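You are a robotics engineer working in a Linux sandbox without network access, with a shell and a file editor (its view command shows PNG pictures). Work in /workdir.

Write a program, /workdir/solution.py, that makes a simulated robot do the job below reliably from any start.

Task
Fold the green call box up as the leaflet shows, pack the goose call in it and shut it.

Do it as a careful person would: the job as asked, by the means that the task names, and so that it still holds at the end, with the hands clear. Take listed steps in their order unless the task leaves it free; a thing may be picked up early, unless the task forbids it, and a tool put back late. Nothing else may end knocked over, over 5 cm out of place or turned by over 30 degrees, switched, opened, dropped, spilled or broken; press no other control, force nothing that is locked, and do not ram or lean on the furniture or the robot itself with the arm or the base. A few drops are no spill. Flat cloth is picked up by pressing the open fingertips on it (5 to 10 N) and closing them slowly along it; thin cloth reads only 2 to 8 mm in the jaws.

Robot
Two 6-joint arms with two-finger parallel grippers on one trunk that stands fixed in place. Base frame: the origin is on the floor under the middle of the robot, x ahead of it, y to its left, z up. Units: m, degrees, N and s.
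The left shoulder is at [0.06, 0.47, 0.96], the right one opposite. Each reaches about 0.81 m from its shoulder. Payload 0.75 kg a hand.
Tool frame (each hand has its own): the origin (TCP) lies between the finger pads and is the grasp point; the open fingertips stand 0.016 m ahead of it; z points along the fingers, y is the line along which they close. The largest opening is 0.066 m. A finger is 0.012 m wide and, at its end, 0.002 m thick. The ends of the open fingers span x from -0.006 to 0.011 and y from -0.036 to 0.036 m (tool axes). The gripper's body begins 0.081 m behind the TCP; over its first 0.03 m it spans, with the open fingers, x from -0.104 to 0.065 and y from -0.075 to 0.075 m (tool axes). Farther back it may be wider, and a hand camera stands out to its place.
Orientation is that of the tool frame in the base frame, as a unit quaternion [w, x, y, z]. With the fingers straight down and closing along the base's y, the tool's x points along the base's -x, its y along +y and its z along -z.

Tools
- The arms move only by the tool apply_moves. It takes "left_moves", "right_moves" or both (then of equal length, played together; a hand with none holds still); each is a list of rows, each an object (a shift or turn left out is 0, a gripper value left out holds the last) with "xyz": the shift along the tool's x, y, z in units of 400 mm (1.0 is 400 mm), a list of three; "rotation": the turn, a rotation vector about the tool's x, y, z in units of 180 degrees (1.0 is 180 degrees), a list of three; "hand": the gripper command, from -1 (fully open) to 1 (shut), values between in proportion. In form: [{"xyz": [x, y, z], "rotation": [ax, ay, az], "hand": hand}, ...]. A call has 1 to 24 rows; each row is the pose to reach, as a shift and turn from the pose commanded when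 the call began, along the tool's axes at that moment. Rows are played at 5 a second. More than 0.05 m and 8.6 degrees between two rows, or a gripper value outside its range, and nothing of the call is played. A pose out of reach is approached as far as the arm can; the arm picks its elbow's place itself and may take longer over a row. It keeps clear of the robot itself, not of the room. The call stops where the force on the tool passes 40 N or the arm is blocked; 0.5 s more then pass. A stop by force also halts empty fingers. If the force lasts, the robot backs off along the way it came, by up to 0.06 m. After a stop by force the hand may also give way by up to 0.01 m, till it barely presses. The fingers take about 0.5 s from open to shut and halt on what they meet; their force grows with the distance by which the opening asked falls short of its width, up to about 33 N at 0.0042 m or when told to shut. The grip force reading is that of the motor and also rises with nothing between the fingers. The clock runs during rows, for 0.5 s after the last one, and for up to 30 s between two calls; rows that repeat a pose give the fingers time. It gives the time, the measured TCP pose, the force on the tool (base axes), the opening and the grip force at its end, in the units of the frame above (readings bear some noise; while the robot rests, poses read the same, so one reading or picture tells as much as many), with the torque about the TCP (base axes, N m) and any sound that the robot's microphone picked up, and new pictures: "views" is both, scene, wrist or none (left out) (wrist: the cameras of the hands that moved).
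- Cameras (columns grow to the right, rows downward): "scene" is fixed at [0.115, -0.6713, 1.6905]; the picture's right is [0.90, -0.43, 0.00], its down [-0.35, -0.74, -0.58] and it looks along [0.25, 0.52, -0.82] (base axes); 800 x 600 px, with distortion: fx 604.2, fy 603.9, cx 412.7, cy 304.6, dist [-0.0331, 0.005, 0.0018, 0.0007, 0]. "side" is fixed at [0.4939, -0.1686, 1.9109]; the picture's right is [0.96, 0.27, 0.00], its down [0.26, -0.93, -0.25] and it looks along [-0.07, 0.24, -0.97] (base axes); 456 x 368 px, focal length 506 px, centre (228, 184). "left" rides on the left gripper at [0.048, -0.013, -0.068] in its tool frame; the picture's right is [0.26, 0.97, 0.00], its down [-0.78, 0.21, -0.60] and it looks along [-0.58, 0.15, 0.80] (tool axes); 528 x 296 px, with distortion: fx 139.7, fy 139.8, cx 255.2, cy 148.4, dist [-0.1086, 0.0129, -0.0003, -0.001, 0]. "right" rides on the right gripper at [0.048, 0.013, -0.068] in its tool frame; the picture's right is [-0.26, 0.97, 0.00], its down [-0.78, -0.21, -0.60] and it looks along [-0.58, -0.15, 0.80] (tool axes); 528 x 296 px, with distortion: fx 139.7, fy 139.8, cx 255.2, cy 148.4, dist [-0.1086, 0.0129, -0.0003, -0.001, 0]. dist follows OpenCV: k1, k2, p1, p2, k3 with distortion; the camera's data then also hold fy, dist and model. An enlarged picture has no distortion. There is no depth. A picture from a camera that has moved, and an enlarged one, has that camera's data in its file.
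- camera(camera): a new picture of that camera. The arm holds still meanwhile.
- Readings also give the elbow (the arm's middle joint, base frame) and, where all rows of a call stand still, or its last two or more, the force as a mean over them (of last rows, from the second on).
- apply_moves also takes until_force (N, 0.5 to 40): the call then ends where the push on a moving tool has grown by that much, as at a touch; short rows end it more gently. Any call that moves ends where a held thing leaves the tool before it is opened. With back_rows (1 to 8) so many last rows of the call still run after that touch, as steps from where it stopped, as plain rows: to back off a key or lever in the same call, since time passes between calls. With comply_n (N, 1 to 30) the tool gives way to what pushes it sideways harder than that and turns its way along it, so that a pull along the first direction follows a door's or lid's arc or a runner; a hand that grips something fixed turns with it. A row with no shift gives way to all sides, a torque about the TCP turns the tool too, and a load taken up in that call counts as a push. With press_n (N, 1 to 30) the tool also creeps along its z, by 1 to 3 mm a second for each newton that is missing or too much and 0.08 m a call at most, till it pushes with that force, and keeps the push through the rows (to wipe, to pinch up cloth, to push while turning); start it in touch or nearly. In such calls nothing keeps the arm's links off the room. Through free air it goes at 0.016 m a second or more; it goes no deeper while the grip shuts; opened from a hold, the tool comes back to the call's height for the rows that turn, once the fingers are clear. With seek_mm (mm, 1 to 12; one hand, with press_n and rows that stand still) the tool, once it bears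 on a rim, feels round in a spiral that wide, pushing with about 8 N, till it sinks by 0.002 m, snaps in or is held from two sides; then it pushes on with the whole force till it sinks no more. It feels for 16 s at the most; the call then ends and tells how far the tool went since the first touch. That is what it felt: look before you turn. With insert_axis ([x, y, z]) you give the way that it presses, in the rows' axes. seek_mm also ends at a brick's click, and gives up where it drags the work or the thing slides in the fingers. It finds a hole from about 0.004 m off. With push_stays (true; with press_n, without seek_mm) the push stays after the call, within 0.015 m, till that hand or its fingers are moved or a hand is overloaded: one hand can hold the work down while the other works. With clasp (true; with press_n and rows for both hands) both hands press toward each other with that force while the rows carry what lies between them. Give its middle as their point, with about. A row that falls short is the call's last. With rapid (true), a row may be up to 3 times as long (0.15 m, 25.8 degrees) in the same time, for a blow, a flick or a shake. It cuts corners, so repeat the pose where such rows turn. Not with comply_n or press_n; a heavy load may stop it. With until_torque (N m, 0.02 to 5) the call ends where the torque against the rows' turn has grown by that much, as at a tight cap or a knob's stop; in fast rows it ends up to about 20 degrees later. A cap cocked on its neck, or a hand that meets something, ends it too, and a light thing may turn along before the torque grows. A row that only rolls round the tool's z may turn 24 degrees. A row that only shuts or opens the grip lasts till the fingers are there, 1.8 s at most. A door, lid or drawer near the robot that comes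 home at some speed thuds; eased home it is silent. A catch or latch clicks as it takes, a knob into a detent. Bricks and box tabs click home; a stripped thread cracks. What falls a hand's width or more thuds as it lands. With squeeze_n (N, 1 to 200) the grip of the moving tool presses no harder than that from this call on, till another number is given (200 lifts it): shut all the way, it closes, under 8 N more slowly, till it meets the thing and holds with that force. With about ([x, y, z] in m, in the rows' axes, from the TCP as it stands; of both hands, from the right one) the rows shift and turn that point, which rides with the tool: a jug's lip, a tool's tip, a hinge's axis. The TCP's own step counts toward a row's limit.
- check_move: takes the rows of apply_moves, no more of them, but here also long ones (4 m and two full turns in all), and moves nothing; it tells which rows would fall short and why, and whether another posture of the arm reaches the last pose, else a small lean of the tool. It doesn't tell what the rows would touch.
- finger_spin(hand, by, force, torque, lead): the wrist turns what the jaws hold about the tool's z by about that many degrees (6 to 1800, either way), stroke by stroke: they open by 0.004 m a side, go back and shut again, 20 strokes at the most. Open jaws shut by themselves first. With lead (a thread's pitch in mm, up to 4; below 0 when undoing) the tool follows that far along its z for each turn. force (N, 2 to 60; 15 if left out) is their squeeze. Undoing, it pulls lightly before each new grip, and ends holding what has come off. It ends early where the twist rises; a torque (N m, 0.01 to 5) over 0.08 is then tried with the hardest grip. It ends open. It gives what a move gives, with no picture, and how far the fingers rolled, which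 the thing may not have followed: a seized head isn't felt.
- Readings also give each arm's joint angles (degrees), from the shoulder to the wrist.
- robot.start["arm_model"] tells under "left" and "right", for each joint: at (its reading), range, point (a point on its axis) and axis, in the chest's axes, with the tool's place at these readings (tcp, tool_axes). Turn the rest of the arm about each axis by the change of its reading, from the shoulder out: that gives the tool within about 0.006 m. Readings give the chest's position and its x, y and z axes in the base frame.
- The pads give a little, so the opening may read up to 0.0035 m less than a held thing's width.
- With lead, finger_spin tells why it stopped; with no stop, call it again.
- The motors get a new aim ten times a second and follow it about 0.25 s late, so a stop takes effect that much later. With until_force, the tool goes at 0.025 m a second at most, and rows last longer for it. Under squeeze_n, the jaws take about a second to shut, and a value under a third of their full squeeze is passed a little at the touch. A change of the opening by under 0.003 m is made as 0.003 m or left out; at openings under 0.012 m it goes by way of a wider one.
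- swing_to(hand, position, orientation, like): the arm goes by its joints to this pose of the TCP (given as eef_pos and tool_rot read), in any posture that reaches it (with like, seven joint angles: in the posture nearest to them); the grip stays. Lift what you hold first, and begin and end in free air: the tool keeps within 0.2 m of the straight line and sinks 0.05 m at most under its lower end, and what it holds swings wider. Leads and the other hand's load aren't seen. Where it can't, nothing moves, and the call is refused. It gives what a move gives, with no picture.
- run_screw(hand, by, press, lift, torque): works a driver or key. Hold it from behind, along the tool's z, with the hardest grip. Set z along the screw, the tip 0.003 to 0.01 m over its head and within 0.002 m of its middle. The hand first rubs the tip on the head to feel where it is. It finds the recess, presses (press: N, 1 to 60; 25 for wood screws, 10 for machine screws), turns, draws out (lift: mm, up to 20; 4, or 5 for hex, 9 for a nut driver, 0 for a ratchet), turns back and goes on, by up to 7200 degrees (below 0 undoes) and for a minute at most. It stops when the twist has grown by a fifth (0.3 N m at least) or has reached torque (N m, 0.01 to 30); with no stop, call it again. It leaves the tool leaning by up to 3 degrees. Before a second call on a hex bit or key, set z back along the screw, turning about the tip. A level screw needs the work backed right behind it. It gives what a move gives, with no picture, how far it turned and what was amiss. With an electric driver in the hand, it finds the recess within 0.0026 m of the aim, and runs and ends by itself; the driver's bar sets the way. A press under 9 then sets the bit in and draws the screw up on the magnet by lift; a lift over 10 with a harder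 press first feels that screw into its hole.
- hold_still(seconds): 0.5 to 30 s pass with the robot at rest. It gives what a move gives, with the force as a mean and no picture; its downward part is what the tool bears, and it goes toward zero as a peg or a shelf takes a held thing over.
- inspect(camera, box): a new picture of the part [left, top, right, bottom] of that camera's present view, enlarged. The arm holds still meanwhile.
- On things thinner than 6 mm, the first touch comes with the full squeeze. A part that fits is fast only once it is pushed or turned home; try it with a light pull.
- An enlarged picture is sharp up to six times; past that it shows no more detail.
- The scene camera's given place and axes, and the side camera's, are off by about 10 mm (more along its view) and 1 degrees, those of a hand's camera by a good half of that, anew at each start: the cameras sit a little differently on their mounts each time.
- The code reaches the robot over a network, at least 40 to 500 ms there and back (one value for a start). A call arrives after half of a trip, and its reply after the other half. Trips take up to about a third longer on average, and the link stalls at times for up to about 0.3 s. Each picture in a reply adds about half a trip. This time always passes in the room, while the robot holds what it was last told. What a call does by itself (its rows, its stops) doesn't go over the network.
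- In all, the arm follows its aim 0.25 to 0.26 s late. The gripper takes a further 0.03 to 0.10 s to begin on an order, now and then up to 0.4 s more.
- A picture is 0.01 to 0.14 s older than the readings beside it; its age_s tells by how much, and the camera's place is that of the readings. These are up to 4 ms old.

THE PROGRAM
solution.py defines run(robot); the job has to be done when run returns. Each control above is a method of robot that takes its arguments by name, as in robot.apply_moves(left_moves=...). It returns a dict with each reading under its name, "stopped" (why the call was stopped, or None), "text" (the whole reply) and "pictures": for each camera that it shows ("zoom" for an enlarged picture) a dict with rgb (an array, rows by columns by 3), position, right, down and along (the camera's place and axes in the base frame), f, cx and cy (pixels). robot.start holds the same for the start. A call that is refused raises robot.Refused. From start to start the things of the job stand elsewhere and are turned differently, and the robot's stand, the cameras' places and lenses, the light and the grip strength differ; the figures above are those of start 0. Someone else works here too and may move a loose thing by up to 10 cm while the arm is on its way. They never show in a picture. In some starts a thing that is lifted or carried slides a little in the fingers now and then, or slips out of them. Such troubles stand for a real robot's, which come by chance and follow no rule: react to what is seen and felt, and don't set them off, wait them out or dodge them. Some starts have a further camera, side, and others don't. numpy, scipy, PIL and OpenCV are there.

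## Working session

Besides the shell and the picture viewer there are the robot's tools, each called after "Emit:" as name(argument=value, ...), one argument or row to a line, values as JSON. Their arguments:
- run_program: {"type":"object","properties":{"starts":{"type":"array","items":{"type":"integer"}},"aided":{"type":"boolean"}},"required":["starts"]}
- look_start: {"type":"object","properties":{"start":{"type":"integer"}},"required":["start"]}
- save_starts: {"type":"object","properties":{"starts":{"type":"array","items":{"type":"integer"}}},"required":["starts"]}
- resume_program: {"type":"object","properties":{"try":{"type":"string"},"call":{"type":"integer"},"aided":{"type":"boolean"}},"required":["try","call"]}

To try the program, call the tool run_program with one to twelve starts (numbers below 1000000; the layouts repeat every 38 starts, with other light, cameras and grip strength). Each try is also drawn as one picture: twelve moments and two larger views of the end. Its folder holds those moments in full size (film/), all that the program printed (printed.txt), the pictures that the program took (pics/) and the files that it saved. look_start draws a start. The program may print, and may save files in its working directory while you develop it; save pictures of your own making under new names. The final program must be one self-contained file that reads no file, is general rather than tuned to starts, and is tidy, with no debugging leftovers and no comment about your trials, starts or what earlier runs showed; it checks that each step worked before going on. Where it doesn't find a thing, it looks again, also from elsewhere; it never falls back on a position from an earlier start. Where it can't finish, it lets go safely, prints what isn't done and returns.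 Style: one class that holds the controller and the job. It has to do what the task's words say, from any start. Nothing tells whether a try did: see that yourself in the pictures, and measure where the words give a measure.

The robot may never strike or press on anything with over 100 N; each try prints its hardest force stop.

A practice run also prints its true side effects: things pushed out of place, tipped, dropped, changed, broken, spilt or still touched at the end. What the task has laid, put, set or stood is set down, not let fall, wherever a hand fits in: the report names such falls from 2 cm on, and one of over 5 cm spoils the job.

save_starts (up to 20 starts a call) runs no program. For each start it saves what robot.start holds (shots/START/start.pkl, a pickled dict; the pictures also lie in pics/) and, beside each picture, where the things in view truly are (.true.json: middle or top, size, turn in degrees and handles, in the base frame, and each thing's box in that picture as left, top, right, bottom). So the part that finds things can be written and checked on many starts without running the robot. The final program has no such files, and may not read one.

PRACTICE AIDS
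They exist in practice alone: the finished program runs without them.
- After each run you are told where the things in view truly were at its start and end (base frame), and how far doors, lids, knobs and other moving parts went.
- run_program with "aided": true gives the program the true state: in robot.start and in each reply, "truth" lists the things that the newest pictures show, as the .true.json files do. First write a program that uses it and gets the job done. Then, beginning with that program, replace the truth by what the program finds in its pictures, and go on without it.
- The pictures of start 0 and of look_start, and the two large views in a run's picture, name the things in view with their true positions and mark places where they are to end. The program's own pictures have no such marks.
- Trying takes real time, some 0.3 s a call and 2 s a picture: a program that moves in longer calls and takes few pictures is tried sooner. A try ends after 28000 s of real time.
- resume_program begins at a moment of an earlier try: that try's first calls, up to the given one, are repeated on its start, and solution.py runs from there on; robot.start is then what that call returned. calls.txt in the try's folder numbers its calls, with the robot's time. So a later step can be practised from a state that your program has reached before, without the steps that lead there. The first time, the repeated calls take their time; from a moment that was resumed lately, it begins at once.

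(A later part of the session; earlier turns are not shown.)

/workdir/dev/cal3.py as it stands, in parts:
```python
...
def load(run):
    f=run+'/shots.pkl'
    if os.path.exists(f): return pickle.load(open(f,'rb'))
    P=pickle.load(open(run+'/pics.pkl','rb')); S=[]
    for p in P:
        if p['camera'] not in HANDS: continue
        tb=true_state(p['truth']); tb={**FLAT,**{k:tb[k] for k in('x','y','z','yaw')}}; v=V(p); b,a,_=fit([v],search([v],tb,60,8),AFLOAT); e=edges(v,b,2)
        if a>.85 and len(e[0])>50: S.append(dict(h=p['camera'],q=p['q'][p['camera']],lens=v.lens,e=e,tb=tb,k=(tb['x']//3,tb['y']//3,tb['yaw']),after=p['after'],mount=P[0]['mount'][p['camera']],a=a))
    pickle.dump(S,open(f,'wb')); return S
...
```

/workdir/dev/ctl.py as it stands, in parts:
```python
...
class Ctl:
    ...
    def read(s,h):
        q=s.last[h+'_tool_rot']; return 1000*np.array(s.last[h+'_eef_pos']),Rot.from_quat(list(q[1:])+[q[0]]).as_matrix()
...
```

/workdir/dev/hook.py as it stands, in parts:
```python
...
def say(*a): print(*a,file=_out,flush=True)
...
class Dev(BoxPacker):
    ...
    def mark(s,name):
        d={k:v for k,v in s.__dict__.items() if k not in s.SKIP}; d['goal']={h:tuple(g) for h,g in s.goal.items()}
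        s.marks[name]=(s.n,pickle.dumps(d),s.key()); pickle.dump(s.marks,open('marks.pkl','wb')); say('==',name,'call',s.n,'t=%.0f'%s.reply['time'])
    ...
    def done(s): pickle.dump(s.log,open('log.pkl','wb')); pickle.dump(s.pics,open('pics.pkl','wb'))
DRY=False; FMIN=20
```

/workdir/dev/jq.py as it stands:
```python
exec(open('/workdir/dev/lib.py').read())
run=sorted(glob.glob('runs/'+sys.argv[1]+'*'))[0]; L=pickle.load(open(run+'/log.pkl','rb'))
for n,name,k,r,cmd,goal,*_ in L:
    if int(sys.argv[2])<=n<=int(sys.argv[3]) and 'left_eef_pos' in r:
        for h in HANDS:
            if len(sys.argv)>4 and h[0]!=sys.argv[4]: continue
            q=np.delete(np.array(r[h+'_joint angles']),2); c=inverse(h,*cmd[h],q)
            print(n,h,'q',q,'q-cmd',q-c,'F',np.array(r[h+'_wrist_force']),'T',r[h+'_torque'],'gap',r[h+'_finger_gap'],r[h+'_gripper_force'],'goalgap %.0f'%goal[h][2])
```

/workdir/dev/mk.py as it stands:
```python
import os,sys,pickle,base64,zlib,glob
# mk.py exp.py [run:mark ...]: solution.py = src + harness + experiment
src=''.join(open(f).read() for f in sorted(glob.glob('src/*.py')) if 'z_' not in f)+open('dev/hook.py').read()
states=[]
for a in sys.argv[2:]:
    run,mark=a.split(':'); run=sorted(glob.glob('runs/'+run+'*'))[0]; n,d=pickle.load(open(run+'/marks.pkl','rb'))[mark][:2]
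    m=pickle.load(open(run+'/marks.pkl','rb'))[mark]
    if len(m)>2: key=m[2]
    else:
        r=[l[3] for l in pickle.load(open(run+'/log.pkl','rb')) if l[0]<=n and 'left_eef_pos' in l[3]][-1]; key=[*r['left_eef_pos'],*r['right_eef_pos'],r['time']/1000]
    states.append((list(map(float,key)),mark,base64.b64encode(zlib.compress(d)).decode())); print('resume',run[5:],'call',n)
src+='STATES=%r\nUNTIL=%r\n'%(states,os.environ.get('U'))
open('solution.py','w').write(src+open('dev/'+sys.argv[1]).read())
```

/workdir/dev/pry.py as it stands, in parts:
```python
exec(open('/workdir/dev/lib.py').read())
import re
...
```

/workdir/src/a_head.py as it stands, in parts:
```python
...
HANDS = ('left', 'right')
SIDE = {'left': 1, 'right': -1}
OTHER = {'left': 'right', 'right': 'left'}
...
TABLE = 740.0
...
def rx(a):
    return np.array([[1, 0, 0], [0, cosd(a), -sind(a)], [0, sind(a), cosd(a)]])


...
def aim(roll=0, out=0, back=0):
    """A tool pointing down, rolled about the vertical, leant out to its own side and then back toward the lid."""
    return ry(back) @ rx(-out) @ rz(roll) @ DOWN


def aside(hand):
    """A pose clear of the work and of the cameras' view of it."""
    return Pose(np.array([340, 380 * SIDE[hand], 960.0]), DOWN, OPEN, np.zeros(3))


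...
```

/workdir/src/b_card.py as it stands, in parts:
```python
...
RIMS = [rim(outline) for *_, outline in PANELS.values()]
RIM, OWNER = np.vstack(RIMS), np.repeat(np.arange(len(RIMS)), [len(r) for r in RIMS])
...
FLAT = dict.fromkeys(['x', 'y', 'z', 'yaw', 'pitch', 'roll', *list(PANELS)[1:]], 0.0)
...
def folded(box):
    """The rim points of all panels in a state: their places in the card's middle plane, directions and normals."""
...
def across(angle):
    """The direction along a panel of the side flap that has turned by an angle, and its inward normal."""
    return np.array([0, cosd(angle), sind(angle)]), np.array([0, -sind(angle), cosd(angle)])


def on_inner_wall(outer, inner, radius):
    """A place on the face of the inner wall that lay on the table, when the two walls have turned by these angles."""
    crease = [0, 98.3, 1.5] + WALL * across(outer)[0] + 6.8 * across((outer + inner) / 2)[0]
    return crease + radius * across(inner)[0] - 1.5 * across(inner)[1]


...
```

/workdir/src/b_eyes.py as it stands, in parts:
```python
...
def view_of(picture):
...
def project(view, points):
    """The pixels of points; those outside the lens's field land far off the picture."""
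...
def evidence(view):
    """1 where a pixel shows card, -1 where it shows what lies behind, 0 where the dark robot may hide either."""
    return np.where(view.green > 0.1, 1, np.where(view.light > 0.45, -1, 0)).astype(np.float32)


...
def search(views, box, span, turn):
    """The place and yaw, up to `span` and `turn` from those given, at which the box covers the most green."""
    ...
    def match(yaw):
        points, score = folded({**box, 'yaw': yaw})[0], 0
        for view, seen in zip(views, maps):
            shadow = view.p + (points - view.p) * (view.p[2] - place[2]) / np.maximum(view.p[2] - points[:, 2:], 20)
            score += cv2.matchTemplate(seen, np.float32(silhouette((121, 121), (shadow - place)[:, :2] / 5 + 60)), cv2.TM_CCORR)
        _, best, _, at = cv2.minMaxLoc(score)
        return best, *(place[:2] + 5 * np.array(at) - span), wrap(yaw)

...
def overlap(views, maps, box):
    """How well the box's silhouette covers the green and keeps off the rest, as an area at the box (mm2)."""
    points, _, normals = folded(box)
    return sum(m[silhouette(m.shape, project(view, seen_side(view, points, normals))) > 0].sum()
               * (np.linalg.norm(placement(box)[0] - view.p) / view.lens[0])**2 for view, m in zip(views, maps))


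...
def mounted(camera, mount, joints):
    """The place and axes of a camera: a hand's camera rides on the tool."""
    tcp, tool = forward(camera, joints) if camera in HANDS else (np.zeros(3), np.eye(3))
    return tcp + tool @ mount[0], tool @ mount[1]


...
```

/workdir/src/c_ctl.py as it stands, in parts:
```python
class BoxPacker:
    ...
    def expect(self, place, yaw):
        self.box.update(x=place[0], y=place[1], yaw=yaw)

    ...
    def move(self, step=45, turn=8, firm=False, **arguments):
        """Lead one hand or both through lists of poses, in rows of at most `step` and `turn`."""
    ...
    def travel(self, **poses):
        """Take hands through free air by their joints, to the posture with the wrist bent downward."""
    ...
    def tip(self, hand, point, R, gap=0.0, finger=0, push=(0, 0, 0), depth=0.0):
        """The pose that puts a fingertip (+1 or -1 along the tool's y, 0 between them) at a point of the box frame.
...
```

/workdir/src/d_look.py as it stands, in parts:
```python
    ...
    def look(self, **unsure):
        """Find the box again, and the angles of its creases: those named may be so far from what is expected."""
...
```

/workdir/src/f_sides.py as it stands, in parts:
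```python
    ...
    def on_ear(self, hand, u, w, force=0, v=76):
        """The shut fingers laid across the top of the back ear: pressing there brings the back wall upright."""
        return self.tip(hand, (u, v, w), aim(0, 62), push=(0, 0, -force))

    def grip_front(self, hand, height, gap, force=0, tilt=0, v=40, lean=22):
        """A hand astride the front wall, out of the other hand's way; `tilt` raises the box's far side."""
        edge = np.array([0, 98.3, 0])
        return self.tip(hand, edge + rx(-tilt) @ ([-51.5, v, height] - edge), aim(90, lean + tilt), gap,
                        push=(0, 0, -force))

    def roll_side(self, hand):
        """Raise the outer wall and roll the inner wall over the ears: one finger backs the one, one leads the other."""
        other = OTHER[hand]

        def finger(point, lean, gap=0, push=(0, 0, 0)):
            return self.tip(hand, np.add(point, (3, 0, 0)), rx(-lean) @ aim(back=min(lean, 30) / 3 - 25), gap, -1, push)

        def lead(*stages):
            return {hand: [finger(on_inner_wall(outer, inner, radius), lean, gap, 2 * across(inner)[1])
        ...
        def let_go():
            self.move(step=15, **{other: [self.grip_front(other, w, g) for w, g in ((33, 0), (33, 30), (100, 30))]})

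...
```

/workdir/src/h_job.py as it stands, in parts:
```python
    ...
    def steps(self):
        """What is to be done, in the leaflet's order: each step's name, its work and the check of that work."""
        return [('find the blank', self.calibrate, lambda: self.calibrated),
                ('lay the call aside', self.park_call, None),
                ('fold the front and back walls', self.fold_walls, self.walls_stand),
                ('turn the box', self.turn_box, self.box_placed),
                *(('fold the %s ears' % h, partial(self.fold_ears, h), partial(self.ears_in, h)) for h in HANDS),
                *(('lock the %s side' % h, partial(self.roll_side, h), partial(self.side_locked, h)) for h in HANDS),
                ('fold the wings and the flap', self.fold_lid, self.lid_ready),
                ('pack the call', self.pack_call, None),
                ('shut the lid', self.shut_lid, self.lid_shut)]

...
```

```bash
cd /workdir && cat src/b_eyes.py
```

```text
# A picture: the camera's place, axes and lens, and how green, light and orange each pixel is beside the table.
View = namedtuple('View', 'p R lens green light orange')


def view_of(picture):
    rgb = cv2.GaussianBlur(np.asarray(picture['rgb'], np.float32), (0, 0), 0.6)
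    least = rgb.min(axis=2)
    r, g, b = np.moveaxis(rgb / np.median(rgb[least >= np.percentile(least, 85)], axis=0), 2, 0)
    dist = picture.get('dist')
    lens = (picture['f'], picture.get('fy', picture['f']), picture['cx'] - 0.5, picture['cy'] - 0.5,
            *(np.zeros(5) if dist is None else dist))
    orange = np.minimum((r - b) / (r + 0.1) - 0.24, (r - g) / (r + 0.1) - 0.03)
    return View(1000 * np.array(picture['position']), np.column_stack([picture[k] for k in ('right', 'down', 'along')]),
                lens, g - 0.7 * r - 0.3 * b, (r + g + b) / 3, orange)


def project(view, points):
    """The pixels of points; those outside the lens's field land far off the picture."""
    fx, fy, cx, cy, k1, k2, p1, p2, k3 = view.lens
    x, y, z = np.moveaxis((points - view.p) @ view.R, -1, 0)
    z = np.maximum(z, np.hypot(x, y) / 4 + 1e-6)
    x, y = x / z, y / z
    r = x * x + y * y
    grow = 1 + r * (k1 + r * (k2 + r * k3)) if k2 > 0 else 1 + np.minimum(r, 1) * (k1 + np.minimum(r, 1) * k2)
    return np.stack([fx * (x * grow + 2 * p1 * x * y + p2 * (r + 2 * x * x)) + cx,
                     fy * (y * grow + p1 * (r + 2 * y * y) + 2 * p2 * x * y) + cy], -1)


def outward(view, points, directions):
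    """The pixels of points on an outline, and the outline's normals there."""
    pixels = project(view, points)
    way = project(view, points + directions) - pixels
    return pixels, way[:, ::-1] * [1, -1] / (np.linalg.norm(way, axis=1)[:, None] + 1e-9)


def sample(image, pixels, outside=0.0):
    return map_coordinates(image, [pixels[..., 1], pixels[..., 0]], order=1, cval=outside)


def evidence(view):
    """1 where a pixel shows card, -1 where it shows what lies behind, 0 where the dark robot may hide either."""
    return np.where(view.green > 0.1, 1, np.where(view.light > 0.45, -1, 0)).astype(np.float32)


def seen_side(view, points, normals):
    return points + 1.5 * normals * np.sign(((view.p - points) * normals).sum(axis=1))[:, None]


def silhouette(shape, pixels):
    mask = np.zeros(shape, np.uint8)
    for panel in range(len(RIMS)):
        cv2.fillPoly(mask, [np.round(16 * pixels[OWNER == panel]).astype(np.int32)], 1, shift=4)
    return mask


def search(views, box, span, turn):
    """The place and yaw, up to `span` and `turn` from those given, at which the box covers the most green."""
    place, steps = placement(box)[0], np.arange(-span - 300, span + 301, 5.0)
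    grid = place + np.stack(np.meshgrid(steps, steps, 0), -1)[:, :, 0]
    maps = [sample(evidence(view), project(view, grid)) for view in views]

    def match(yaw):
        points, score = folded({**box, 'yaw': yaw})[0], 0
        for view, seen in zip(views, maps):
            shadow = view.p + (points - view.p) * (view.p[2] - place[2]) / np.maximum(view.p[2] - points[:, 2:], 20)
            score += cv2.matchTemplate(seen, np.float32(silhouette((121, 121), (shadow - place)[:, :2] / 5 + 60)), cv2.TM_CCORR)
        _, best, _, at = cv2.minMaxLoc(score)
        return best, *(place[:2] + 5 * np.array(at) - span), wrap(yaw)

    _, x, y, yaw = max(map(match, box['yaw'] + np.arange(-turn, turn + 1, 4)))
    return {**box, 'x': x, 'y': y, 'yaw': yaw}


def overlap(views, maps, box):
    """How well the box's silhouette covers the green and keeps off the rest, as an area at the box (mm2)."""
    points, _, normals = folded(box)
    return sum(m[silhouette(m.shape, project(view, seen_side(view, points, normals))) > 0].sum()
               * (np.linalg.norm(placement(box)[0] - view.p) / view.lens[0])**2 for view, m in zip(views, maps))


def settle(views, box, loose):
    """Vary the loose values one by one, each by up to its allowance, for the best overlap."""
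    maps = [evidence(view) for view in views]
    for share in (1, 0.3):
        for name, allowance in loose.items():
            trials = [{**box, name: box[name] + share * allowance * t} for t in np.linspace(-1, 1, 9)]
            scores = [overlap(views, maps, trial) for trial in trials] - 150 * np.abs(np.linspace(-1, 1, 9))
            box = trials[np.argmax(scores)]
    return box


def edges(view, box, reach):
    """Where the card's outline shows against something light, within `reach` pixels of where it is expected.

    Gives the rim points' numbers, the pixels found and the outline's normals there, and how many were looked for.
    """
    points, directions, normals = folded(box)
    points = seen_side(view, points, normals)
    pixels, out = outward(view, points, directions)
    mask = silhouette(view.green.shape, pixels).astype(np.float32)
    before, after = (sample(mask, pixels[:, None] + s * np.array([2, 3.5, 5])[:, None] * out[:, None], 0.5).mean(axis=1)
                     for s in (-1, 1))
    chosen = np.flatnonzero((np.abs(before - after) > 0.9) & (RIM[:, 6] == 0))
    out, offsets = (out * np.sign(before - after)[:, None])[chosen], np.arange(-reach - 4, reach + 4.1, 0.5)
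    lines = pixels[chosen, None] + offsets[:, None] * out[:, None]
    found, hidden = [], 0
    for i, n, green, light in zip(chosen, out, sample(view.green, lines, np.nan), sample(view.light, lines)):
        middle = len(offsets) // 2
        hidden += not (green[middle + 6] > 0.1 or light[middle + 6] > 0.45)
        fall = np.nan_to_num(green[5:-11] - green[11:-5]) * (light[14:-2] > 0.45) * (1 - 0.3 * np.abs(offsets[8:-8]) / reach)
        j = fall.argmax() + 8
        high, low = green[j - 8:j - 4].mean(), green[j + 5:j + 9].mean()
        if fall.max() > 0.06 and high - low > 0.09 and low < 0.08:
            share = np.clip((green[j - 5:j + 6] - low) / (high - low), -0.2, 1.2)
            found.append([i, *(pixels[i] + (offsets[j - 5] - 0.25 + 0.5 * share.sum()) * n), *n])
    found = np.array(found).reshape(-1, 5)
    return found[:, 0].astype(int), found[:, 1:3], found[:, 3:], len(chosen) - hidden


def fit(views, box, loose, reaches=(10, 6, 3, 2)):
    """Fit the loose values to the card's outline in all views.

    Gives the state, the share of the outline in sight that agrees with it, and how sure each value is.
    """
    names, allowance = list(loose), np.array(list(loose.values()), float)
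    x = np.zeros(len(names))

    def state(x):
        return {**box, **{name: box[name] + change for name, change in zip(names, x * allowance)}}

    def misses(x):
        points, _, normals = folded(state(x))
        return np.concatenate([((project(view, seen_side(view, points[i], normals[i])) - pixels) * out).sum(axis=1)
                               for view, (i, pixels, out, _) in zip(views, found)])

    for reach in reaches:
        found = [edges(view, state(x), reach) for view in views]
        miss = misses(x)
        slope = np.column_stack([(misses(x + 0.001 * e) - miss) / 0.001 for e in np.eye(len(x))])
        step = np.zeros(len(x))
        for _ in range(8):
            weight = 1 / ((reach / 3)**2 + (miss + slope @ step)**2) / 3
            sureness = slope.T @ (weight[:, None] * slope) + np.eye(len(x))
            step = -np.linalg.solve(sureness, slope.T @ (weight * miss) + x)
        x = x + step
    agreed = (np.abs(misses(x)) < 1.5).sum() / max(30, sum(f[3] for f in found))
    return state(x), agreed, dict(zip(names, allowance * np.sqrt(np.diag(np.linalg.inv(sureness)))))


def calls_in(view):
    """Every orange patch of the call's size in a view, as its misfit, centre and heading."""
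    grid = np.stack(np.meshgrid(np.arange(120, 820, 2.0), np.arange(-620, 520, 2.0), TABLE + 16), -1)[:, :, 0]
    pixels, disc = project(view, grid), cv2.getStructuringElement(cv2.MORPH_ELLIPSE, (7, 7))
    light = sample(view.light, pixels)
    mask = cv2.morphologyEx(np.uint8((sample(view.orange, pixels) > 0) & (light > 0.13)), cv2.MORPH_CLOSE, disc)
    clear = (light > 0.3) | (sample(view.green, pixels) > 0.06)
    found = []
    for contour in cv2.findContours(mask, cv2.RETR_EXTERNAL, cv2.CHAIN_APPROX_SIMPLE)[0]:
        if not 400 < cv2.contourArea(contour) < 2500:
            continue
        patch = cv2.drawContours(np.zeros_like(mask), [contour], 0, 1, -1)
        points = grid[patch > 0]
        axes = np.linalg.eigh(np.cov(points[:, :2].T))[1]
        low, high = np.percentile(points[:, :2] @ axes, (0.5, 99.5), axis=0)
        centre = np.r_[axes @ (low + high) / 2, TABLE + 16]
        slant = np.abs((view.p - centre)[:2] @ axes) / (view.p - centre)[2]
        misfit = np.abs(high - low - [32 * np.hypot(1, slant[0]), 128 + 22 * slant[1]]).sum()
        around = cv2.dilate(patch, disc, iterations=2) > cv2.dilate(patch, disc)
        found.append((misfit + 60 * (1 - clear[around].mean()) + 5 * slant.sum(), centre,
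                      np.degrees(np.arctan2(axes[1, 1], axes[0, 1]))))
    return found


def mounted(camera, mount, joints):
    """The place and axes of a camera: a hand's camera rides on the tool."""
    tcp, tool = forward(camera, joints) if camera in HANDS else (np.zeros(3), np.eye(3))
    return tcp + tool @ mount[0], tool @ mount[1]


def on_fingers(views, mount):
    """The mount of a hand's camera, shifted so that the open fingers show where they do in all its views."""
    points, directions = np.moveaxis(np.array(
        [(start + t * np.array(way), -s * sense * np.array(way)) for s in (1, -1) for start, way, sense, steps in (
            ((-1.5, 33 * s, 16), (-0.338, 0.089 * s, -1), 1, range(3, 28, 2)),
            ((8.2, 35.1 * s, 16), (0.203, 0.428 * s, -1), -1, range(3, 28, 2)),
            ((0, 33 * s, 16), (1, 0, 0), -1, range(1, 6))) for t in steps]), 1, 0)
    view, light = views[0]._replace(p=mount[0], R=mount[1]), np.percentile([v.light for v in views], 80, axis=0)
    for reach in (14, 8, 4, 2):
        pixels, out = outward(view, points, directions)
        lines = pixels[:, None] + np.arange(-reach, reach + 0.1, 0.25)[:, None] * out[:, None]
        rise = sample(light, lines + out[:, None]) - sample(light, lines - out[:, None])
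        found = lines[np.arange(len(lines)), rise.argmax(axis=1)]
        view = view._replace(p=least_squares(lambda p: ((project(view._replace(p=p), points) - found) * out).sum(axis=1),
                                             view.p, loss='soft_l1', f_scale=0.5).x)
    return view.p, view.R


def adjust(box, shots, offset, mount):
    """The blank's place, the joints' offsets and the cameras' mounts that best explain all shots of the blank.

    A hand's camera may only swivel about the fingertips. Also gives by how many pixels the worst shot is still off.
    """
    def moved(camera, d):
        (p, R), tips = mount[camera], np.array([2.5, 0, 16])
        if camera in HANDS:
            return tips + turn_by(0.4 * d[3:]) @ (p - tips) + 0.15 * d[:3], turn_by(0.4 * d[3:]) @ R
        return p + 12 * d[:3], turn_by(d[3:]) @ R

    def unpack(x):
        return ({**box, 'x': box['x'] + 50 * x[0], 'y': box['y'] + 50 * x[1], 'yaw': box['yaw'] + 10 * x[2]},
                {h: offset[h] + 4 * d for h, d in zip(HANDS, x[3:15].reshape(2, 6))},
                {camera: moved(camera, d) for camera, d in zip(mount, x[15:].reshape(-1, 6))})

    def misses(x):
        blank, offsets, mounts = unpack(x)
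        points, _, normals = folded(blank)
        for camera, q, view, (i, pixels, out, _) in shots:
            p, R = mounted(camera, mounts[camera], q + offsets[camera] if camera in HANDS else None)
            view = view._replace(p=p, R=R)
            yield ((project(view, seen_side(view, points[i], normals[i])) - pixels) * out).sum(axis=1)

    x = least_squares(lambda x: np.concatenate([*(m / 2 for m in misses(x)), x]), np.zeros(15 + 6 * len(mount)),
                      loss='soft_l1', ftol=1e-5).x
    return *unpack(x), max(np.median(np.abs(m)) for m in misses(x))
```

```bash
cd /workdir && for s in 40 43 45; do echo == $s; python3 - runs/059_start$s <<'P'
import sys,pickle,re
L=pickle.load(open(sys.argv[1]+'/log.pkl','rb')); ns={l[0] for l in L if 'fold_wing' in l[6]['where']}
for l in open(sys.argv[1]+'/out.txt'):
    m=re.match(r'#(\d+)',l)
    if m and int(m[1]) in ns and int(m[1])>(297 if '40' in sys.argv[1] else 0): print(l.rstrip()[:150])
P
done; python3 dev/jq.py 059_start43 352 366 r | cut -c1-200;  python3 dev/jq.py 059_start45 330 346 r | cut -c1-200
```

```text
== 40
#306 L[81 172 113] e[2 0 -1] |
#307 L[79 123 113] e[-0 0 -1] | Lid=-8
#308 L[33 111 121] e[3 3 -0] | Lw=46
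#309 L[29 76 120] e[3 3 -1] | Lw=107 box=(359,13,742,0)
#310 L[47 56 118] e[1 2 -1] | Lw=155 Lid=-7 box=(361,14,742,-1,1)
#311 | Lw=156 box=(362,14,742,-1,1)
#312 L[24 170 120] e[1 -0 -2] | Lw=92 box=(361,13,742,-1,1)
#321 R[79 173 114] e[-0 1 -0] | T=72 box=(359,13,742,0)
#322 R[78 123 114] e[-1 -0 0] |
#323 R[38 115 121] e[8 8 -0] | Lid=-11 Rw=50
#324 R[26 74 119] e[1 1 -2] | Rw=124 T=73
#325 R[46 54 116] e[0 0 -3] | Lid=-12 Rw=165 box=(358,13,742,0)
#326 | Rw=166 T=74 box=(358,14,742,0)
#327 R[23 170 122] e[0 -0 -0] | Rw=98
== 43
#310 L[79 171 114] e[-0 -1 -0] |
#311 L[79 123 115] e[0 0 0] |
#312 L[37 116 120] e[7 9 -1] | Lw=29 box=(355,15,742,2)
#313 L[27 75 121] e[1 2 -1] | Lw=111 box=(357,15,742,1)
#314 L[46 56 117] e[0 2 -2] | Lw=157 box=(359,16,742,-1)
#315 | box=(359,16,742,-1,1)
#316 L[23 170 122] e[-1 0 -0] | Lw=92 Lid=-8
#325 R[78 173 113] e[-1 1 -1] | box=(355,15,742,0)
#326 R[78 122 113] e[-1 -1 -1] |
#327 R[39 116 121] e[9 9 0] | Rw=45
#328 R[27 74 120] e[1 1 -1] | Rw=122 T=71
#329 R[45 55 117] e[-0 1 -1] | Lid=-11 Rw=164 T=72 box=(354,16,742,0)
#330 | Rw=166
#331 R[23 171 122] e[-0 1 -0] | Lid=-12 Rw=98 box=(354,17,742,0)
== 45
#282 L[82 173 111] e[3 1 -3] |
#283 L[80 124 113] e[1 1 -1] | Lid=-10
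#284 L[37 115 119] e[7 8 -2] | Lw=31 box=(360,16,742,3)
#285 L[28 77 119] e[2 3 -2] | Lw=108 box=(361,17,742,2)
#286 L[47 56 117] e[1 3 -1] | Lw=156 box=(364,18,742,0)
#287 |
#288 L[24 170 123] e[1 0 1] | Lw=92
#297 R[78 173 112] e[-0 1 -2] |
#298 R[78 122 113] e[-1 -1 -1] | box=(363,17,741,0)
#299 R[40 116 121] e[9 9 -0] | Lid=-11 Rw=47 T=71
#300 R[27 74 121] e[1 -0 -1] | Rw=122 box=(363,17,742,0)
#301 R[45 55 117] e[-0 1 -2] | Lid=-16 Rw=160 T=75 box=(358,20,741,0)
#302 |
#303 R[24 172 122] e[1 2 0] | Rw=95
352 right q [ 32.7  34.6 116.1 104.7  51.8 -61.9] q-cmd [-0.3  0.4  0.6 -0.6  0.4 -0. ] F [-5.8 -4.3  5.7] T [0.23, 0.03, 0.28] gap 0.0 24.3 goalgap 0
353 right q [ 32.8  35.6 116.1 106.   52.  -62.8] q-cmd [-0.2 -1.6 -0.7  0.8  1.1  0.3] F [ 1.4 -1.1 22.6] T [-0.19, -0.06, 0.01] gap 0.0 23.8 goalgap 0
354 right q [ 32.8  35.6 116.2 106.1  52.1 -62.9] q-cmd [-0.2 -1.6 -0.6  0.9  1.2  0.2] F [ 0.8  0.4 22.7] T [-0.11, -0.04, 0.03] gap 0.0 24.1 goalgap 0
355 right q [ 32.8  35.6 116.2 106.2  52.1 -62.9] q-cmd [-0.2 -1.6 -0.6  1.   1.2  0.2] F [ 0.4 -0.6 22.6] T [-0.09, -0.07, 0.02] gap 0.0 23.7 goalgap 0
356 right q [ 32.8  35.6 116.2 106.2  52.1 -62.9] q-cmd [-0.2 -1.6 -0.6  1.   1.2  0.2] F [ 0.3  0.1 21.5] T [-0.09, -0.08, 0.06] gap 0.0 23.3 goalgap 0
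357 right q [ 32.8  35.6 116.2 106.3  52.1 -62.9] q-cmd [-0.2 -1.6 -0.6  1.1  1.2  0.2] F [ 0.8  0.1 21.6] T [-0.05, -0.11, 0.03] gap 0.0 23.3 goalgap 0
358 right q [ 32.7  35.7 116.2 106.3  52.2 -63. ] q-cmd [-0.3 -1.5 -0.6  1.1  1.3  0.1] F [-1.6 -1.  21.4] T [0.04, -0.1, -0.07] gap 0.0 24.9 goalgap 0
359 right q [ 32.7  35.7 116.2 106.4  52.2 -63. ] q-cmd [-0.3 -1.5 -0.6  1.2  1.3  0.1] F [-1.2 -1.4 22.4] T [0.08, -0.18, -0.26] gap 0.0 24.4 goalgap 0
360 right q [ 32.7  35.8 116.2 106.4  52.2 -63. ] q-cmd [-0.3 -1.4 -0.6  1.2  1.3  0.1] F [-1.6 -1.  21.2] T [0.07, -0.14, -0.17] gap 0.0 24.7 goalgap 0
361 right q [ 32.7  35.8 116.2 106.4  52.2 -63. ] q-cmd [-0.3 -1.4 -0.6  1.2  1.3  0.1] F [-1.1 -0.2 21.1] T [0.02, -0.1, -0.16] gap 0.0 24.3 goalgap 0
362 right q [ 32.7  35.8 116.2 106.4  52.2 -63.2] q-cmd [-0.3 -1.4 -0.6  1.2  1.3 -0.1] F [-1.6 -1.4 21.3] T [0.07, -0.02, -0.07] gap 0.0 24.4 goalgap 0
363 right q [ 32.7  35.8 116.2 106.4  52.3 -63.3] q-cmd [-0.3 -1.4 -0.6  1.2  1.4 -0.2] F [ 0.4 -0.1 21.6] T [0.16, 0.01, -0.03] gap 0.0 24.4 goalgap 0
364 right q [ 32.7  35.8 116.2 106.4  52.3 -63.3] q-cmd [-0.3 -1.4 -0.6  1.2  1.4 -0.2] F [-1.3 -0.9 20.8] T [0.26, 0.04, 0.04] gap 0.0 24.0 goalgap 0
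365 right q [ 32.7  35.8 116.1 106.4  52.3 -63.3] q-cmd [-0.3 -1.4 -0.7  1.2  1.4 -0.2] F [ 0.2 -1.9 21.1] T [0.11, -0.02, -0.03] gap 0.0 24.6 goalgap 0
366 right q [ 27.2  27.  121.6  97.8  54.  -58.2] q-cmd [ 0.   1.8  0.1  0.2 -0.3 -0.4] F [ 7.4  5.3 -9.8] T [-0.25, -0.09, -0.3] gap 0.0 25.3 goalgap 0
330 right q [ 35.3  34.  117.1 105.6  48.5 -60.2] q-cmd [ 0.   0.1  0.7 -0.8  0.1  0.2] F [-6.8 -7.6  5.5] T [0.16, 0.04, 0.3] gap 0.0 25.6 goalgap 0
331 right q [ 35.2  35.3 117.2 107.4  49.4 -61.4] q-cmd [-0.1 -1.5 -0.5  1.   1.4  0.3] F [-5.1 -3.2 24. ] T [0.0, -0.03, -0.09] gap 0.0 26.3 goalgap 0
332 right q [ 35.2  35.3 117.2 107.3  49.4 -61.3] q-cmd [-0.1 -1.5 -0.5  0.9  1.4  0.4] F [-4.2 -3.3 22.5] T [0.53, 0.18, -0.04] gap 0.0 25.8 goalgap 0
333 right q [ 35.2  35.3 117.1 107.3  49.4 -61.3] q-cmd [-0.1 -1.5 -0.6  0.9  1.4  0.4] F [-3.8 -2.6 21.8] T [0.51, 0.13, -0.03] gap 0.0 26.1 goalgap 0
334 right q [ 35.2  35.3 117.1 107.3  49.4 -61.3] q-cmd [-0.1 -1.5 -0.6  0.9  1.4  0.4] F [-3.4 -2.4 23. ] T [0.45, 0.1, -0.05] gap 0.0 26.0 goalgap 0
335 right q [ 35.2  35.4 117.1 107.3  49.4 -61.3] q-cmd [-0.1 -1.4 -0.6  0.9  1.4  0.4] F [-4.  -2.  22.1] T [0.48, 0.1, -0.04] gap 0.0 25.7 goalgap 0
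336 right q [ 35.2  35.4 117.1 107.3  49.4 -61.3] q-cmd [-0.1 -1.4 -0.6  0.9  1.4  0.4] F [-3.7 -1.9 21.7] T [0.47, 0.09, 0.06] gap 0.0 25.5 goalgap 0
337 right q [ 35.2  35.4 117.1 107.3  49.4 -61.3] q-cmd [-0.1 -1.4 -0.6  0.9  1.4  0.4] F [-2.4 -1.8 21.9] T [0.45, 0.09, 0.0] gap 0.0 25.9 goalgap 0
338 right q [ 35.2  35.4 117.1 107.3  49.4 -61.3] q-cmd [-0.1 -1.4 -0.6  0.9  1.4  0.4] F [-2.8 -0.8 21.8] T [0.39, 0.09, -0.02] gap 0.0 25.7 goalgap 0
339 right q [ 35.2  35.4 117.  107.3  49.4 -61.3] q-cmd [-0.1 -1.4 -0.7  0.9  1.4  0.4] F [-1.6 -1.  21.9] T [0.38, 0.07, -0.07] gap 0.0 25.6 goalgap 0
340 right q [ 35.2  35.4 117.  107.3  49.4 -61.3] q-cmd [-0.1 -1.4 -0.7  0.9  1.4  0.4] F [-2.2 -1.6 22.1] T [0.35, 0.06, -0.03] gap 0.0 25.5 goalgap 0
341 right q [ 35.2  35.4 117.  107.3  49.4 -61.3] q-cmd [-0.1 -1.4 -0.7  0.9  1.4  0.4] F [-2.7 -1.4 21.5] T [0.36, 0.1, 0.0] gap 0.0 25.9 goalgap 0
342 right q [ 35.2  35.4 117.  107.3  49.3 -61.3] q-cmd [-0.1 -1.4 -0.7  0.9  1.3  0.4] F [-2.3 -1.4 20.9] T [0.5, 0.12, 0.0] gap 0.0 25.3 goalgap 0
343 right q [ 35.1  35.4 117.  107.2  49.3 -61.3] q-cmd [-0.2 -1.4 -0.7  0.8  1.3  0.4] F [-1.7 -1.7 22.6] T [0.33, 0.04, -0.04] gap 0.0 25.6 goalgap 0
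344 right q [ 29.9  26.5 122.5  99.1  50.8 -56.9] q-cmd [ 0.4  1.9 -0.3  0.4 -0.2 -0.6] F [ 7.3  6.9 -8.4] T [-0.19, -0.06, -0.21] gap 0.0 25.8 goalgap 0
345 right q [ 18.8  -8.7 118.9  -1.3  69.   16.8] q-cmd [ 0.3  0.7  1.3  0.4 -0.3  0.1] F [ 0.8  0.6 -6.7] T [0.18, -0.23, -0.04] gap 0.066 0.1 goalgap 66
346 right q [ 18.7  -9.  118.6  -1.6  69.2  16.8] q-cmd [ 0.2  0.4  1.   0.1 -0.1  0.1] F [ 2.6  0.7 -2. ] T [0.05, -0.05, 0.0] gap 0.066 0.0 goalgap 66
```

```bash
cd /workdir && python3 - <<'P'
s=open('src/f_sides.py').read()
i=s.index('    def roll_side(self, hand):'); 
new='''    def let_go(self, hand):
        self.move(step=15, **{hand: [self.grip_front(hand, w, g) for w, g in ((33, 0), (33, 30), (100, 30))]})

    def roll_side(self, hand):
        """Raise the outer wall and roll the inner wall over the ears: one finger backs the one, one leads the other."""
        other = OTHER[hand]

        def finger(point, lean, gap=0, push=(0, 0, 0)):
            return self.tip(hand, np.add(point, (3, 0, 0)), rx(-lean) @ aim(back=min(lean, 30) / 3 - 25), gap, -1, push)

        def lead(*stages):
            return {hand: [finger(on_inner_wall(outer, inner, radius), lean, gap, 2 * across(inner)[1])
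                           for outer, inner, radius, lean, gap in stages]}

        self.travel(**{hand: aside(hand), other: self.grip_front(other, 100, 50)})
        self.move(step=15, **{other: [self.grip_front(other, 33, g) for g in (50, 0, 0)]})
        self.expect((400, 0), -11 * SIDE[hand])
        self.move(step=10, turn=3, **{other: [self.grip_front(other, 35, 0)]})
        self.travel(**{hand: finger((0, 265, 70), 47)})
        self.move(step=15, turn=3, **{other: [self.grip_front(other, 33, 0, 2, 13)], hand: [finger((0, 255, 18), 47)]})
        self.move(step=15, **{hand: [finger((0, 205, 18), 47)]})
        self.move(turn=3, **{other: [self.grip_front(other, 33, 0), self.grip_front(other, 33, 0, 10)]})
        self.move(step=12, **lead((22, 30, 38, 50, 0), (35, 48, 38, 50, 0), (52, 75, 38, 50, 30), (65, 98, 38, 52, 62)))
        self.move(step=12, **lead((78, 118, 39, 54, 63), (90, 135, 40, 54, 63), (90, 165, 42, 35, 57)))
        if hand == 'left':
            self.let_go(other)
            self.travel(**{other: self.on_ear(other, -10, 110, v=125)})
            self.move(**{other: [self.on_ear(other, 24, 72)]})
            self.move(step=4, **{other: [self.on_ear(other, 18, 59, 4), self.on_ear(other, 11, 50, 5)]})
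        for stages in (((90, 185, 42, 22, 52), (90, 200, 42, 11, 47)), ((90, 225, 42, 0, 37),), ((90, 245, 42, 0, 26),)):
            self.move(step=12, **lead(*stages))
        self.box.update({'front': 89, 'back': 89, hand + ' top': 94, hand + ' inner': 86,
                         **{hand + name: 90 for name in (' outer', ' front ear', ' back ear')}})

    def seat_tab(self, hand):
        other = OTHER[hand]

        def astride(height, gap, force=0):
            return self.tip(hand, (5, 95, height), aim(back=-25), gap, push=(0, 0, -force))

        for force in (14, 19, 22, 22):
            self.move(**{hand: [astride(28, 0)] * 3})
            with suppress(Snag):
                self.move(step=2, again=None, **{hand: [astride(26, 0, force / 2), astride(17, 0, force)]})
            if 'click' in self.sounds:
                break
            self.move(**{hand: [astride(18, 16), astride(30, 16)]})
        self.move(step=15, **{hand: [astride(20, 30), astride(100, 30)]})
        if hand == 'left':
            self.move(**{other: [self.on_ear(other, 10, 70), self.on_ear(other, -10, 110, v=125)]})
        if 'click' in self.sounds:
            self.move(**{hand: [self.on_ear(hand, -5, 110, v=82), self.on_ear(hand, -5, 74, v=82)]})
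            self.move(step=3, **{hand: [self.on_ear(hand, -5, 65, 8, 82)] * 2})
            self.move(step=20, **{hand: [self.on_ear(hand, -5, 80, v=82), self.on_ear(hand, -5, 110, v=110)]})
        else:
            self.box.update({hand + name: 50 for name in (' outer', ' top', ' inner')})
        if hand == 'right':
            self.let_go(other)

    def lock_side(self, hand):
        self.sounds.clear()
        self.roll_side(hand)
        self.seat_tab(hand)

    def side_locked(self, hand):
        self.look(front=15, back=15, **{hand + '_outer': 40})
        return 'click' in self.sounds and self.box[hand + ' outer'] > 78
'''
open('src/f_sides.py','w').write(s[:i]+new)
s=open('src/h_job.py').read().replace('partial(self.roll_side, h)','partial(self.lock_side, h)'); open('src/h_job.py','w').write(s)
P
cat > dev/e10.py <<'P'
class Dev2(Dev):
    def tab(c,h,label):
        if DRY: return
        o,t,i=(c.T['green call box %s %s'%(h,n)]['now'] for n in('outer wall','wall top','inner wall'))
        p=np.array([0,98.3,1.5])+61*across(o)[0]+6.8*across(o+t)[0]+61.8*across(o+t+i)[0]
        say('   TAB %-14s v=%.1f w=%.1f  o%.1f t%.1f i%.1f gap %.1f grip %.0f Fz %.0f'%(label,p[1],p[2],o,t,i,c.gap(h),c.reply[h+'_gripper_force'],c.reply[h+'_wrist_force'][2]),c.sounds[-1])
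def run(robot):
    global FMIN; FMIN=16
    c=Dev2(robot); h='left'
    def astride(height, gap, force=0): return c.tip(h, (5, 95, height), aim(back=-25), gap, push=(0, 0, -force))
    try:
        if MARK!='led': c.roll_side(h); c.mark('led')
        c.tab(h,'led')
        for n in (5,8,11,14,18,24,33,24,18,14,11,8,5,3):
            c.move(left=[astride(18,0)]*5,squeeze_n=n); c.tab(h,'sq%d'%n)
    finally: c.done()
P
python3 dev/mk.py e10.py 059_start41:earsR && python3 dev/dry.py 1 | tail -3
```

```text
resume 059_start41 call 199
  #212 ['roll_side:1029'] {'left jump': -21}
== led call 215 t=33
time 57 calls 30
```

Emit:
resume_program(
  try="059_start41",
  call=199,
  aided=true,
)

```text
start 41: the program ran to its end; ended at 427 s after 30 calls; force stops 1, the hardest at 40 N; side effects: call box left side is still touched; call box left inner is still touched; call box right front ear is still touched; call box right back ear is still touched; picture: runs/060_start41/film.png
truly, at the start (base frame, m): green call box middle [0.311, 0.082, 0.742], turned -67.0 degrees; goose call middle [0.415, -0.133, 0.757], turned 36.0 degrees; green call box inside top [0.315, 0.083, 0.743], turned -67.0 degrees; green call box right wall top middle [0.376, -0.068, 0.741], turned to -0.0 degrees (shut 90.0, open 0.0); green call box right inner wall middle [0.389, -0.098, 0.741], turned to -0.0 degrees (shut 90.0, open 0.0); green call box right outer wall middle [0.362, -0.037, 0.742], turned to -0.0 degrees (shut 90.0, open 0.0); green call box right front ear middle [0.284, -0.058, 0.742], turned to -0.0 degrees (shut 90.0, open 0.0); green call box right back ear middle [0.432, 0.006, 0.741], turned to 0.0 degrees (shut 90.0, open 0.0); green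 call box back wall middle [0.387, 0.114, 0.741], turned to 0.0 degrees (shut 90.0, open 0.0); green call box left back ear middle [0.339, 0.221, 0.741], turned to 0.0 degrees (shut 90.0, open 0.0); green call box left outer wall middle [0.26, 0.2, 0.742], turned to -0.0 degrees (shut 90.0, open 0.0); green call box left wall top middle [0.247, 0.231, 0.742], turned to -0.0 degrees (shut 90.0, open 0.0); green call box front wall middle [0.236, 0.049, 0.742], turned to -0.0 degrees (shut 90.0, open 0.0); green call box left front ear middle [0.191, 0.158, 0.742], turned to -0.0 degrees (shut 90.0, open 0.0); green call box left lid wing middle [0.417, 0.246, 0.741], turned to 0.0 degrees (shut 90.0, open 0.0); green call box lid middle [0.46, 0.146, 0.741], turned to -0.0 degrees (shut 90.0, open 0.0)
truly, at the end (base frame, m): green call box middle [0.401, -0.006, 0.741], turned -100.0 degrees; goose call middle [0.577, -0.272, 0.756], turned 90.0 degrees; green call box inside top [0.405, -0.007, 0.743], turned -100.0 degrees; green call box left inner wall middle [0.417, 0.084, 0.774], turned to 100.2 degrees (shut 90.0, open 0.0); green call box left outer wall middle [0.418, 0.091, 0.772], turned to 89.7 degrees (shut 90.0, open 0.0); green call box left wall top middle [0.417, 0.087, 0.803], turned to 80.1 degrees (shut 90.0, open 0.0); green call box left front ear middle [0.389, 0.092, 0.771], turned to 89.5 degrees (shut 90.0, open 0.0); green call box left back ear middle [0.445, 0.083, 0.77], turned to 89.5 degrees (shut 90.0, open 0.0); green call box right back ear middle [0.414, -0.101, 0.77], turned to 99.7 degrees (shut 90.0, open 0.0); green call box right front ear middle [0.357, -0.091, 0.771], turned to 100.9 degrees (shut 90.0, open 0.0); green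 call box right outer wall middle [0.379, -0.133, 0.742], turned to 0.4 degrees (shut 90.0, open 0.0); green call box right lid wing middle [0.434, -0.123, 0.852], turned to 0.2 degrees (shut 90.0, open 0.0); green call box left lid wing middle [0.471, 0.092, 0.852], turned to 0.1 degrees (shut 90.0, open 0.0); green call box right wall top middle [0.373, -0.167, 0.742], turned to 0.7 degrees (shut 90.0, open 0.0); green call box back wall middle [0.451, -0.015, 0.772], turned to 91.2 degrees (shut 90.0, open 0.0); green call box front wall middle [0.35, 0.002, 0.772], turned to 90.0 degrees (shut 90.0, open 0.0)
truly, parts that move: green call box right wall top turns from 90 (shut) to 0 (open) degrees: -0 at the start, -0.1 to 0.9 on the way, 0.7 at the end; green call box right inner wall turns from 90 (shut) to 0 (open) degrees: -0 at the start, -0.1 to 0.2 on the way, 0.2 at the end; green call box right outer wall turns from 90 (shut) to 0 (open) degrees: -0 at the start, -0 to 12.6 on the way, 0.4 at the end; green call box right front ear turns from 90 (shut) to 0 (open) degrees: -0 at the start, -34.4 to 172 on the way, 100.9 at the end; green call box right back ear turns from 90 (shut) to 0 (open) degrees: 0 at the start, -17.2 to 163.5 on the way, 99.7 at the end; green call box back wall turns from 90 (shut) to 0 (open) degrees: 0 at the start, 0 to 143.8 on the way, 91.2 at the end; green call box left back ear turns from 90 (shut) to 0 (open) degrees: 0 at the start, -17.2 to 165.6 on the way, 89.5 at the end; green call box left outer wall turns from 90 (shut) to 0 (open) degrees: -0 at the start, -0 to 90.8 on the way, 89.7 at the end
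```

```bash
cd /workdir; grep "TAB\|==" runs/060_start41/out.txt | cut -c1-200
```

```text
== led call 215 t=405
   TAB led            v=71.2 w=3.7  o89.1 t97.9 i62.8 gap 26.5 grip 1 Fz 6 
   TAB sq5            v=71.3 w=3.7  o89.1 t97.7 i63.1 gap 22.7 grip 6 Fz 11 
   TAB sq8            v=71.5 w=3.6  o89.1 t97.6 i63.4 gap 22.7 grip 6 Fz 11 
   TAB sq11           v=71.6 w=3.6  o89.1 t97.2 i63.9 gap 22.5 grip 9 Fz 11 
   TAB sq14           v=71.8 w=3.6  o89.1 t96.6 i64.7 gap 22.2 grip 12 Fz 11 
   TAB sq18           v=72.1 w=3.6  o89.1 t95.8 i65.8 gap 22.0 grip 16 Fz 11 
   TAB sq24           v=72.5 w=3.6  o89.1 t94.8 i67.2 gap 21.5 grip 18 Fz 11 
   TAB sq33           v=92.0 w=2.9  o89.9 t71.6 i108.5 gap 8.5 grip 26 Fz 12 
   TAB sq24           v=92.0 w=2.7  o89.9 t72.7 i107.5 gap 8.5 grip 20 Fz 12 
   TAB sq18           v=92.0 w=2.7  o89.9 t73.1 i107.1 gap 8.5 grip 20 Fz 10 
   TAB sq14           v=92.0 w=2.6  o89.9 t73.8 i106.4 gap 8.8 grip 14 Fz 9 
   TAB sq11           v=92.0 w=2.5  o89.8 t74.7 i105.5 gap 8.8 grip 10 Fz 9 
   TAB sq8            v=91.9 w=2.4  o89.8 t75.7 i104.5 gap 8.8 grip 10 Fz 9 
   TAB sq5            v=92.0 w=2.1  o89.7 t78.5 i101.8 gap 9.0 grip 7 Fz 7 
   TAB sq3            v=91.9 w=1.9  o89.7 t80.1 i100.2 gap 9.2 grip 4 Fz 6 click
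```

```bash
cd /workdir && cat dev/lib.py && cat > dev/lk.py <<'P'
# lk.py RUN call: load the survey pictures that end at this call
exec(open('/workdir/dev/lib.py').read())
def load(run,n):
    run=sorted(glob.glob('/workdir/runs/'+run+'*'))[0]; P=pickle.load(open(run+'/pics.pkl','rb')); ns={p['n']:p for p in P}
    got=[]; k=n
    while k in ns and ns[k]['camera'] not in [g['camera'] for g in got]: got.append(ns[k]); k-=1
    views=[]
    for p in got[::-1]:
        c=p['camera']; pos,R=mounted(c,p['mount'][c],p['q'][c]+p['offset'][c] if c in HANDS else None); views.append(view_of(p['picture'])._replace(p=pos,R=R))
    T=got[0]['truth']; b=T['green call box']; true={**FLAT,'x':1000*b['centre'][0],'y':1000*b['centre'][1],'z':TABLE,'yaw':b['yaw']+90}
    true.update({n[15:].replace('wall top','top').replace(' wall','').replace('lid wing','wing').replace('tuck ',''):t['now'] for n,t in T.items() if 'now' in t})
    return views,dict(got[0]['box']),true,[p['picture']['rgb'] for p in got[::-1]]
def draw(views,rgbs,boxes,name):
    out=[]
    for v,rgb in zip(views,rgbs):
        px=project(v,folded(boxes[0])[0]); c=px.mean(0); r=max(np.ptp(px,axis=0))*0.62; k=220/r
        M=np.array([[k,0,220-k*c[0]],[0,k,220-k*c[1]]]); im=cv2.warpAffine(np.ascontiguousarray(rgb),M,(440,440))
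        for b,col in zip(boxes,((255,0,0),(0,0,255))):
            px=project(v,folded(b)[0])@M[:,:2].T+M[:,2]
            for p in range(len(RIMS)): cv2.polylines(im,[np.int32(px[OWNER==p])],True,col,1)
        out.append(im)
    cv2.imwrite(name,np.hstack(out)[:,:,::-1])
P
cat > /tmp/t.py <<'P'
exec(open('/workdir/dev/lk.py').read())
for run,n in (('059_start40',137),('059_start43',178),('059_start45',162)):
    views,box,true,rgbs=load(run,n); maps=[evidence(v) for v in views]
    b=search(views,box,30,12); print(run,[round(b[k]-true[k],1) for k in('x','y','yaw')])
    for base in (b,{**b,**{k:true[k] for k in('x','y','yaw')}}):
        print([round(overlap(views,maps,{**base,'front':a})) for a in range(8,170,20)])
    if '40' in run: draw(views,rgbs,[true],'/workdir/out/a.png')
P
python3 /tmp/t.py
```

```text
import glob,pickle,json,time,sys,os
exec(''.join(open(f).read() for f in sorted(glob.glob('/workdir/src/*.py')) if 'z_' not in f))
np.set_printoptions(precision=1,suppress=True,linewidth=200)
def draw(view,rgb,box,k=2,crop=True):
    im=cv2.resize(np.asarray(rgb)[...,::-1].copy(),None,fx=k,fy=k,interpolation=cv2.INTER_CUBIC)
    P,_,N=folded(box); px=project(view,seen_side(view,P,N)); q=(px+.5)*k-.5
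    for i in range(len(RIMS)): cv2.polylines(im,[np.round(16*q[OWNER==i]).astype(np.int32)],True,(255,0,255),1,cv2.LINE_AA,4)
    i,p,_,_=edges(view,box,2)
    for u in (p+.5)*k-.5: cv2.circle(im,tuple(np.round(u).astype(int)),1,(0,255,255),-1)
    if crop:
        lo=np.clip(q.min(0)-25,0,None).astype(int); hi=np.clip(q.max(0)+25,lo+20,None).astype(int); im=im[lo[1]:hi[1],lo[0]:hi[0]]
    return im
def sheet(ims,cols,w=400,h=300,out='/tmp/t.png'):
    T=[]
    for im in ims:
        t=np.zeros((h,w,3),np.uint8)
        if im.size:
            k=min(w/im.shape[1],h/im.shape[0]); im=cv2.resize(im,(max(1,int(im.shape[1]*k)),max(1,int(im.shape[0]*k))),interpolation=cv2.INTER_AREA); t[:im.shape[0],:im.shape[1]]=im
        T.append(t)
    while len(T)%cols: T.append(0*T[0])
    cv2.imwrite(out,np.vstack([np.hstack(T[i:i+cols]) for i in range(0,len(T),cols)]))
def V(p):
    c=p['camera']; pp,R=mounted(c,p['mount'][c],p['q'][c]+p['offset'][c] if c in HANDS else None); return view_of(p['picture'])._replace(p=pp,R=R)
def key(n): return n[15:].replace('wall top','top').replace(' wall','').replace('lid wing','wing').replace('tuck ','')
def true_state(T):
    b=T['green call box']; s={**FLAT,'x':1000*b['centre'][0],'y':1000*b['centre'][1],'z':TABLE,'yaw':b['yaw']+90}
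    s.update({key(n):t['now'] for n,t in T.items() if 'now' in t}); return s
059_start40 [np.float64(-2.3), np.float64(-0.6), np.float64(-0.1)]
[241041, 252989, 271100, 281862, 288386, 288761, 289384, 289692, 289963]
[242133, 253944, 271673, 282657, 289302, 289639, 290124, 290387, 290737]
059_start43 [np.float64(1.2), np.float64(-1.5), np.float64(0.8)]
[247250, 258793, 276900, 287481, 293795, 294685, 295269, 295544, 295776]
[246507, 258304, 276560, 287127, 293549, 294023, 293985, 294343, 294556]
059_start45 [np.float64(2.2), np.float64(3.2), np.float64(-0.5)]
[199620, 212517, 228131, 233408, 238620, 237052, 236720, 236489, 236201]
[196107, 208957, 225597, 231406, 237484, 237360, 237393, 237428, 237409]
```

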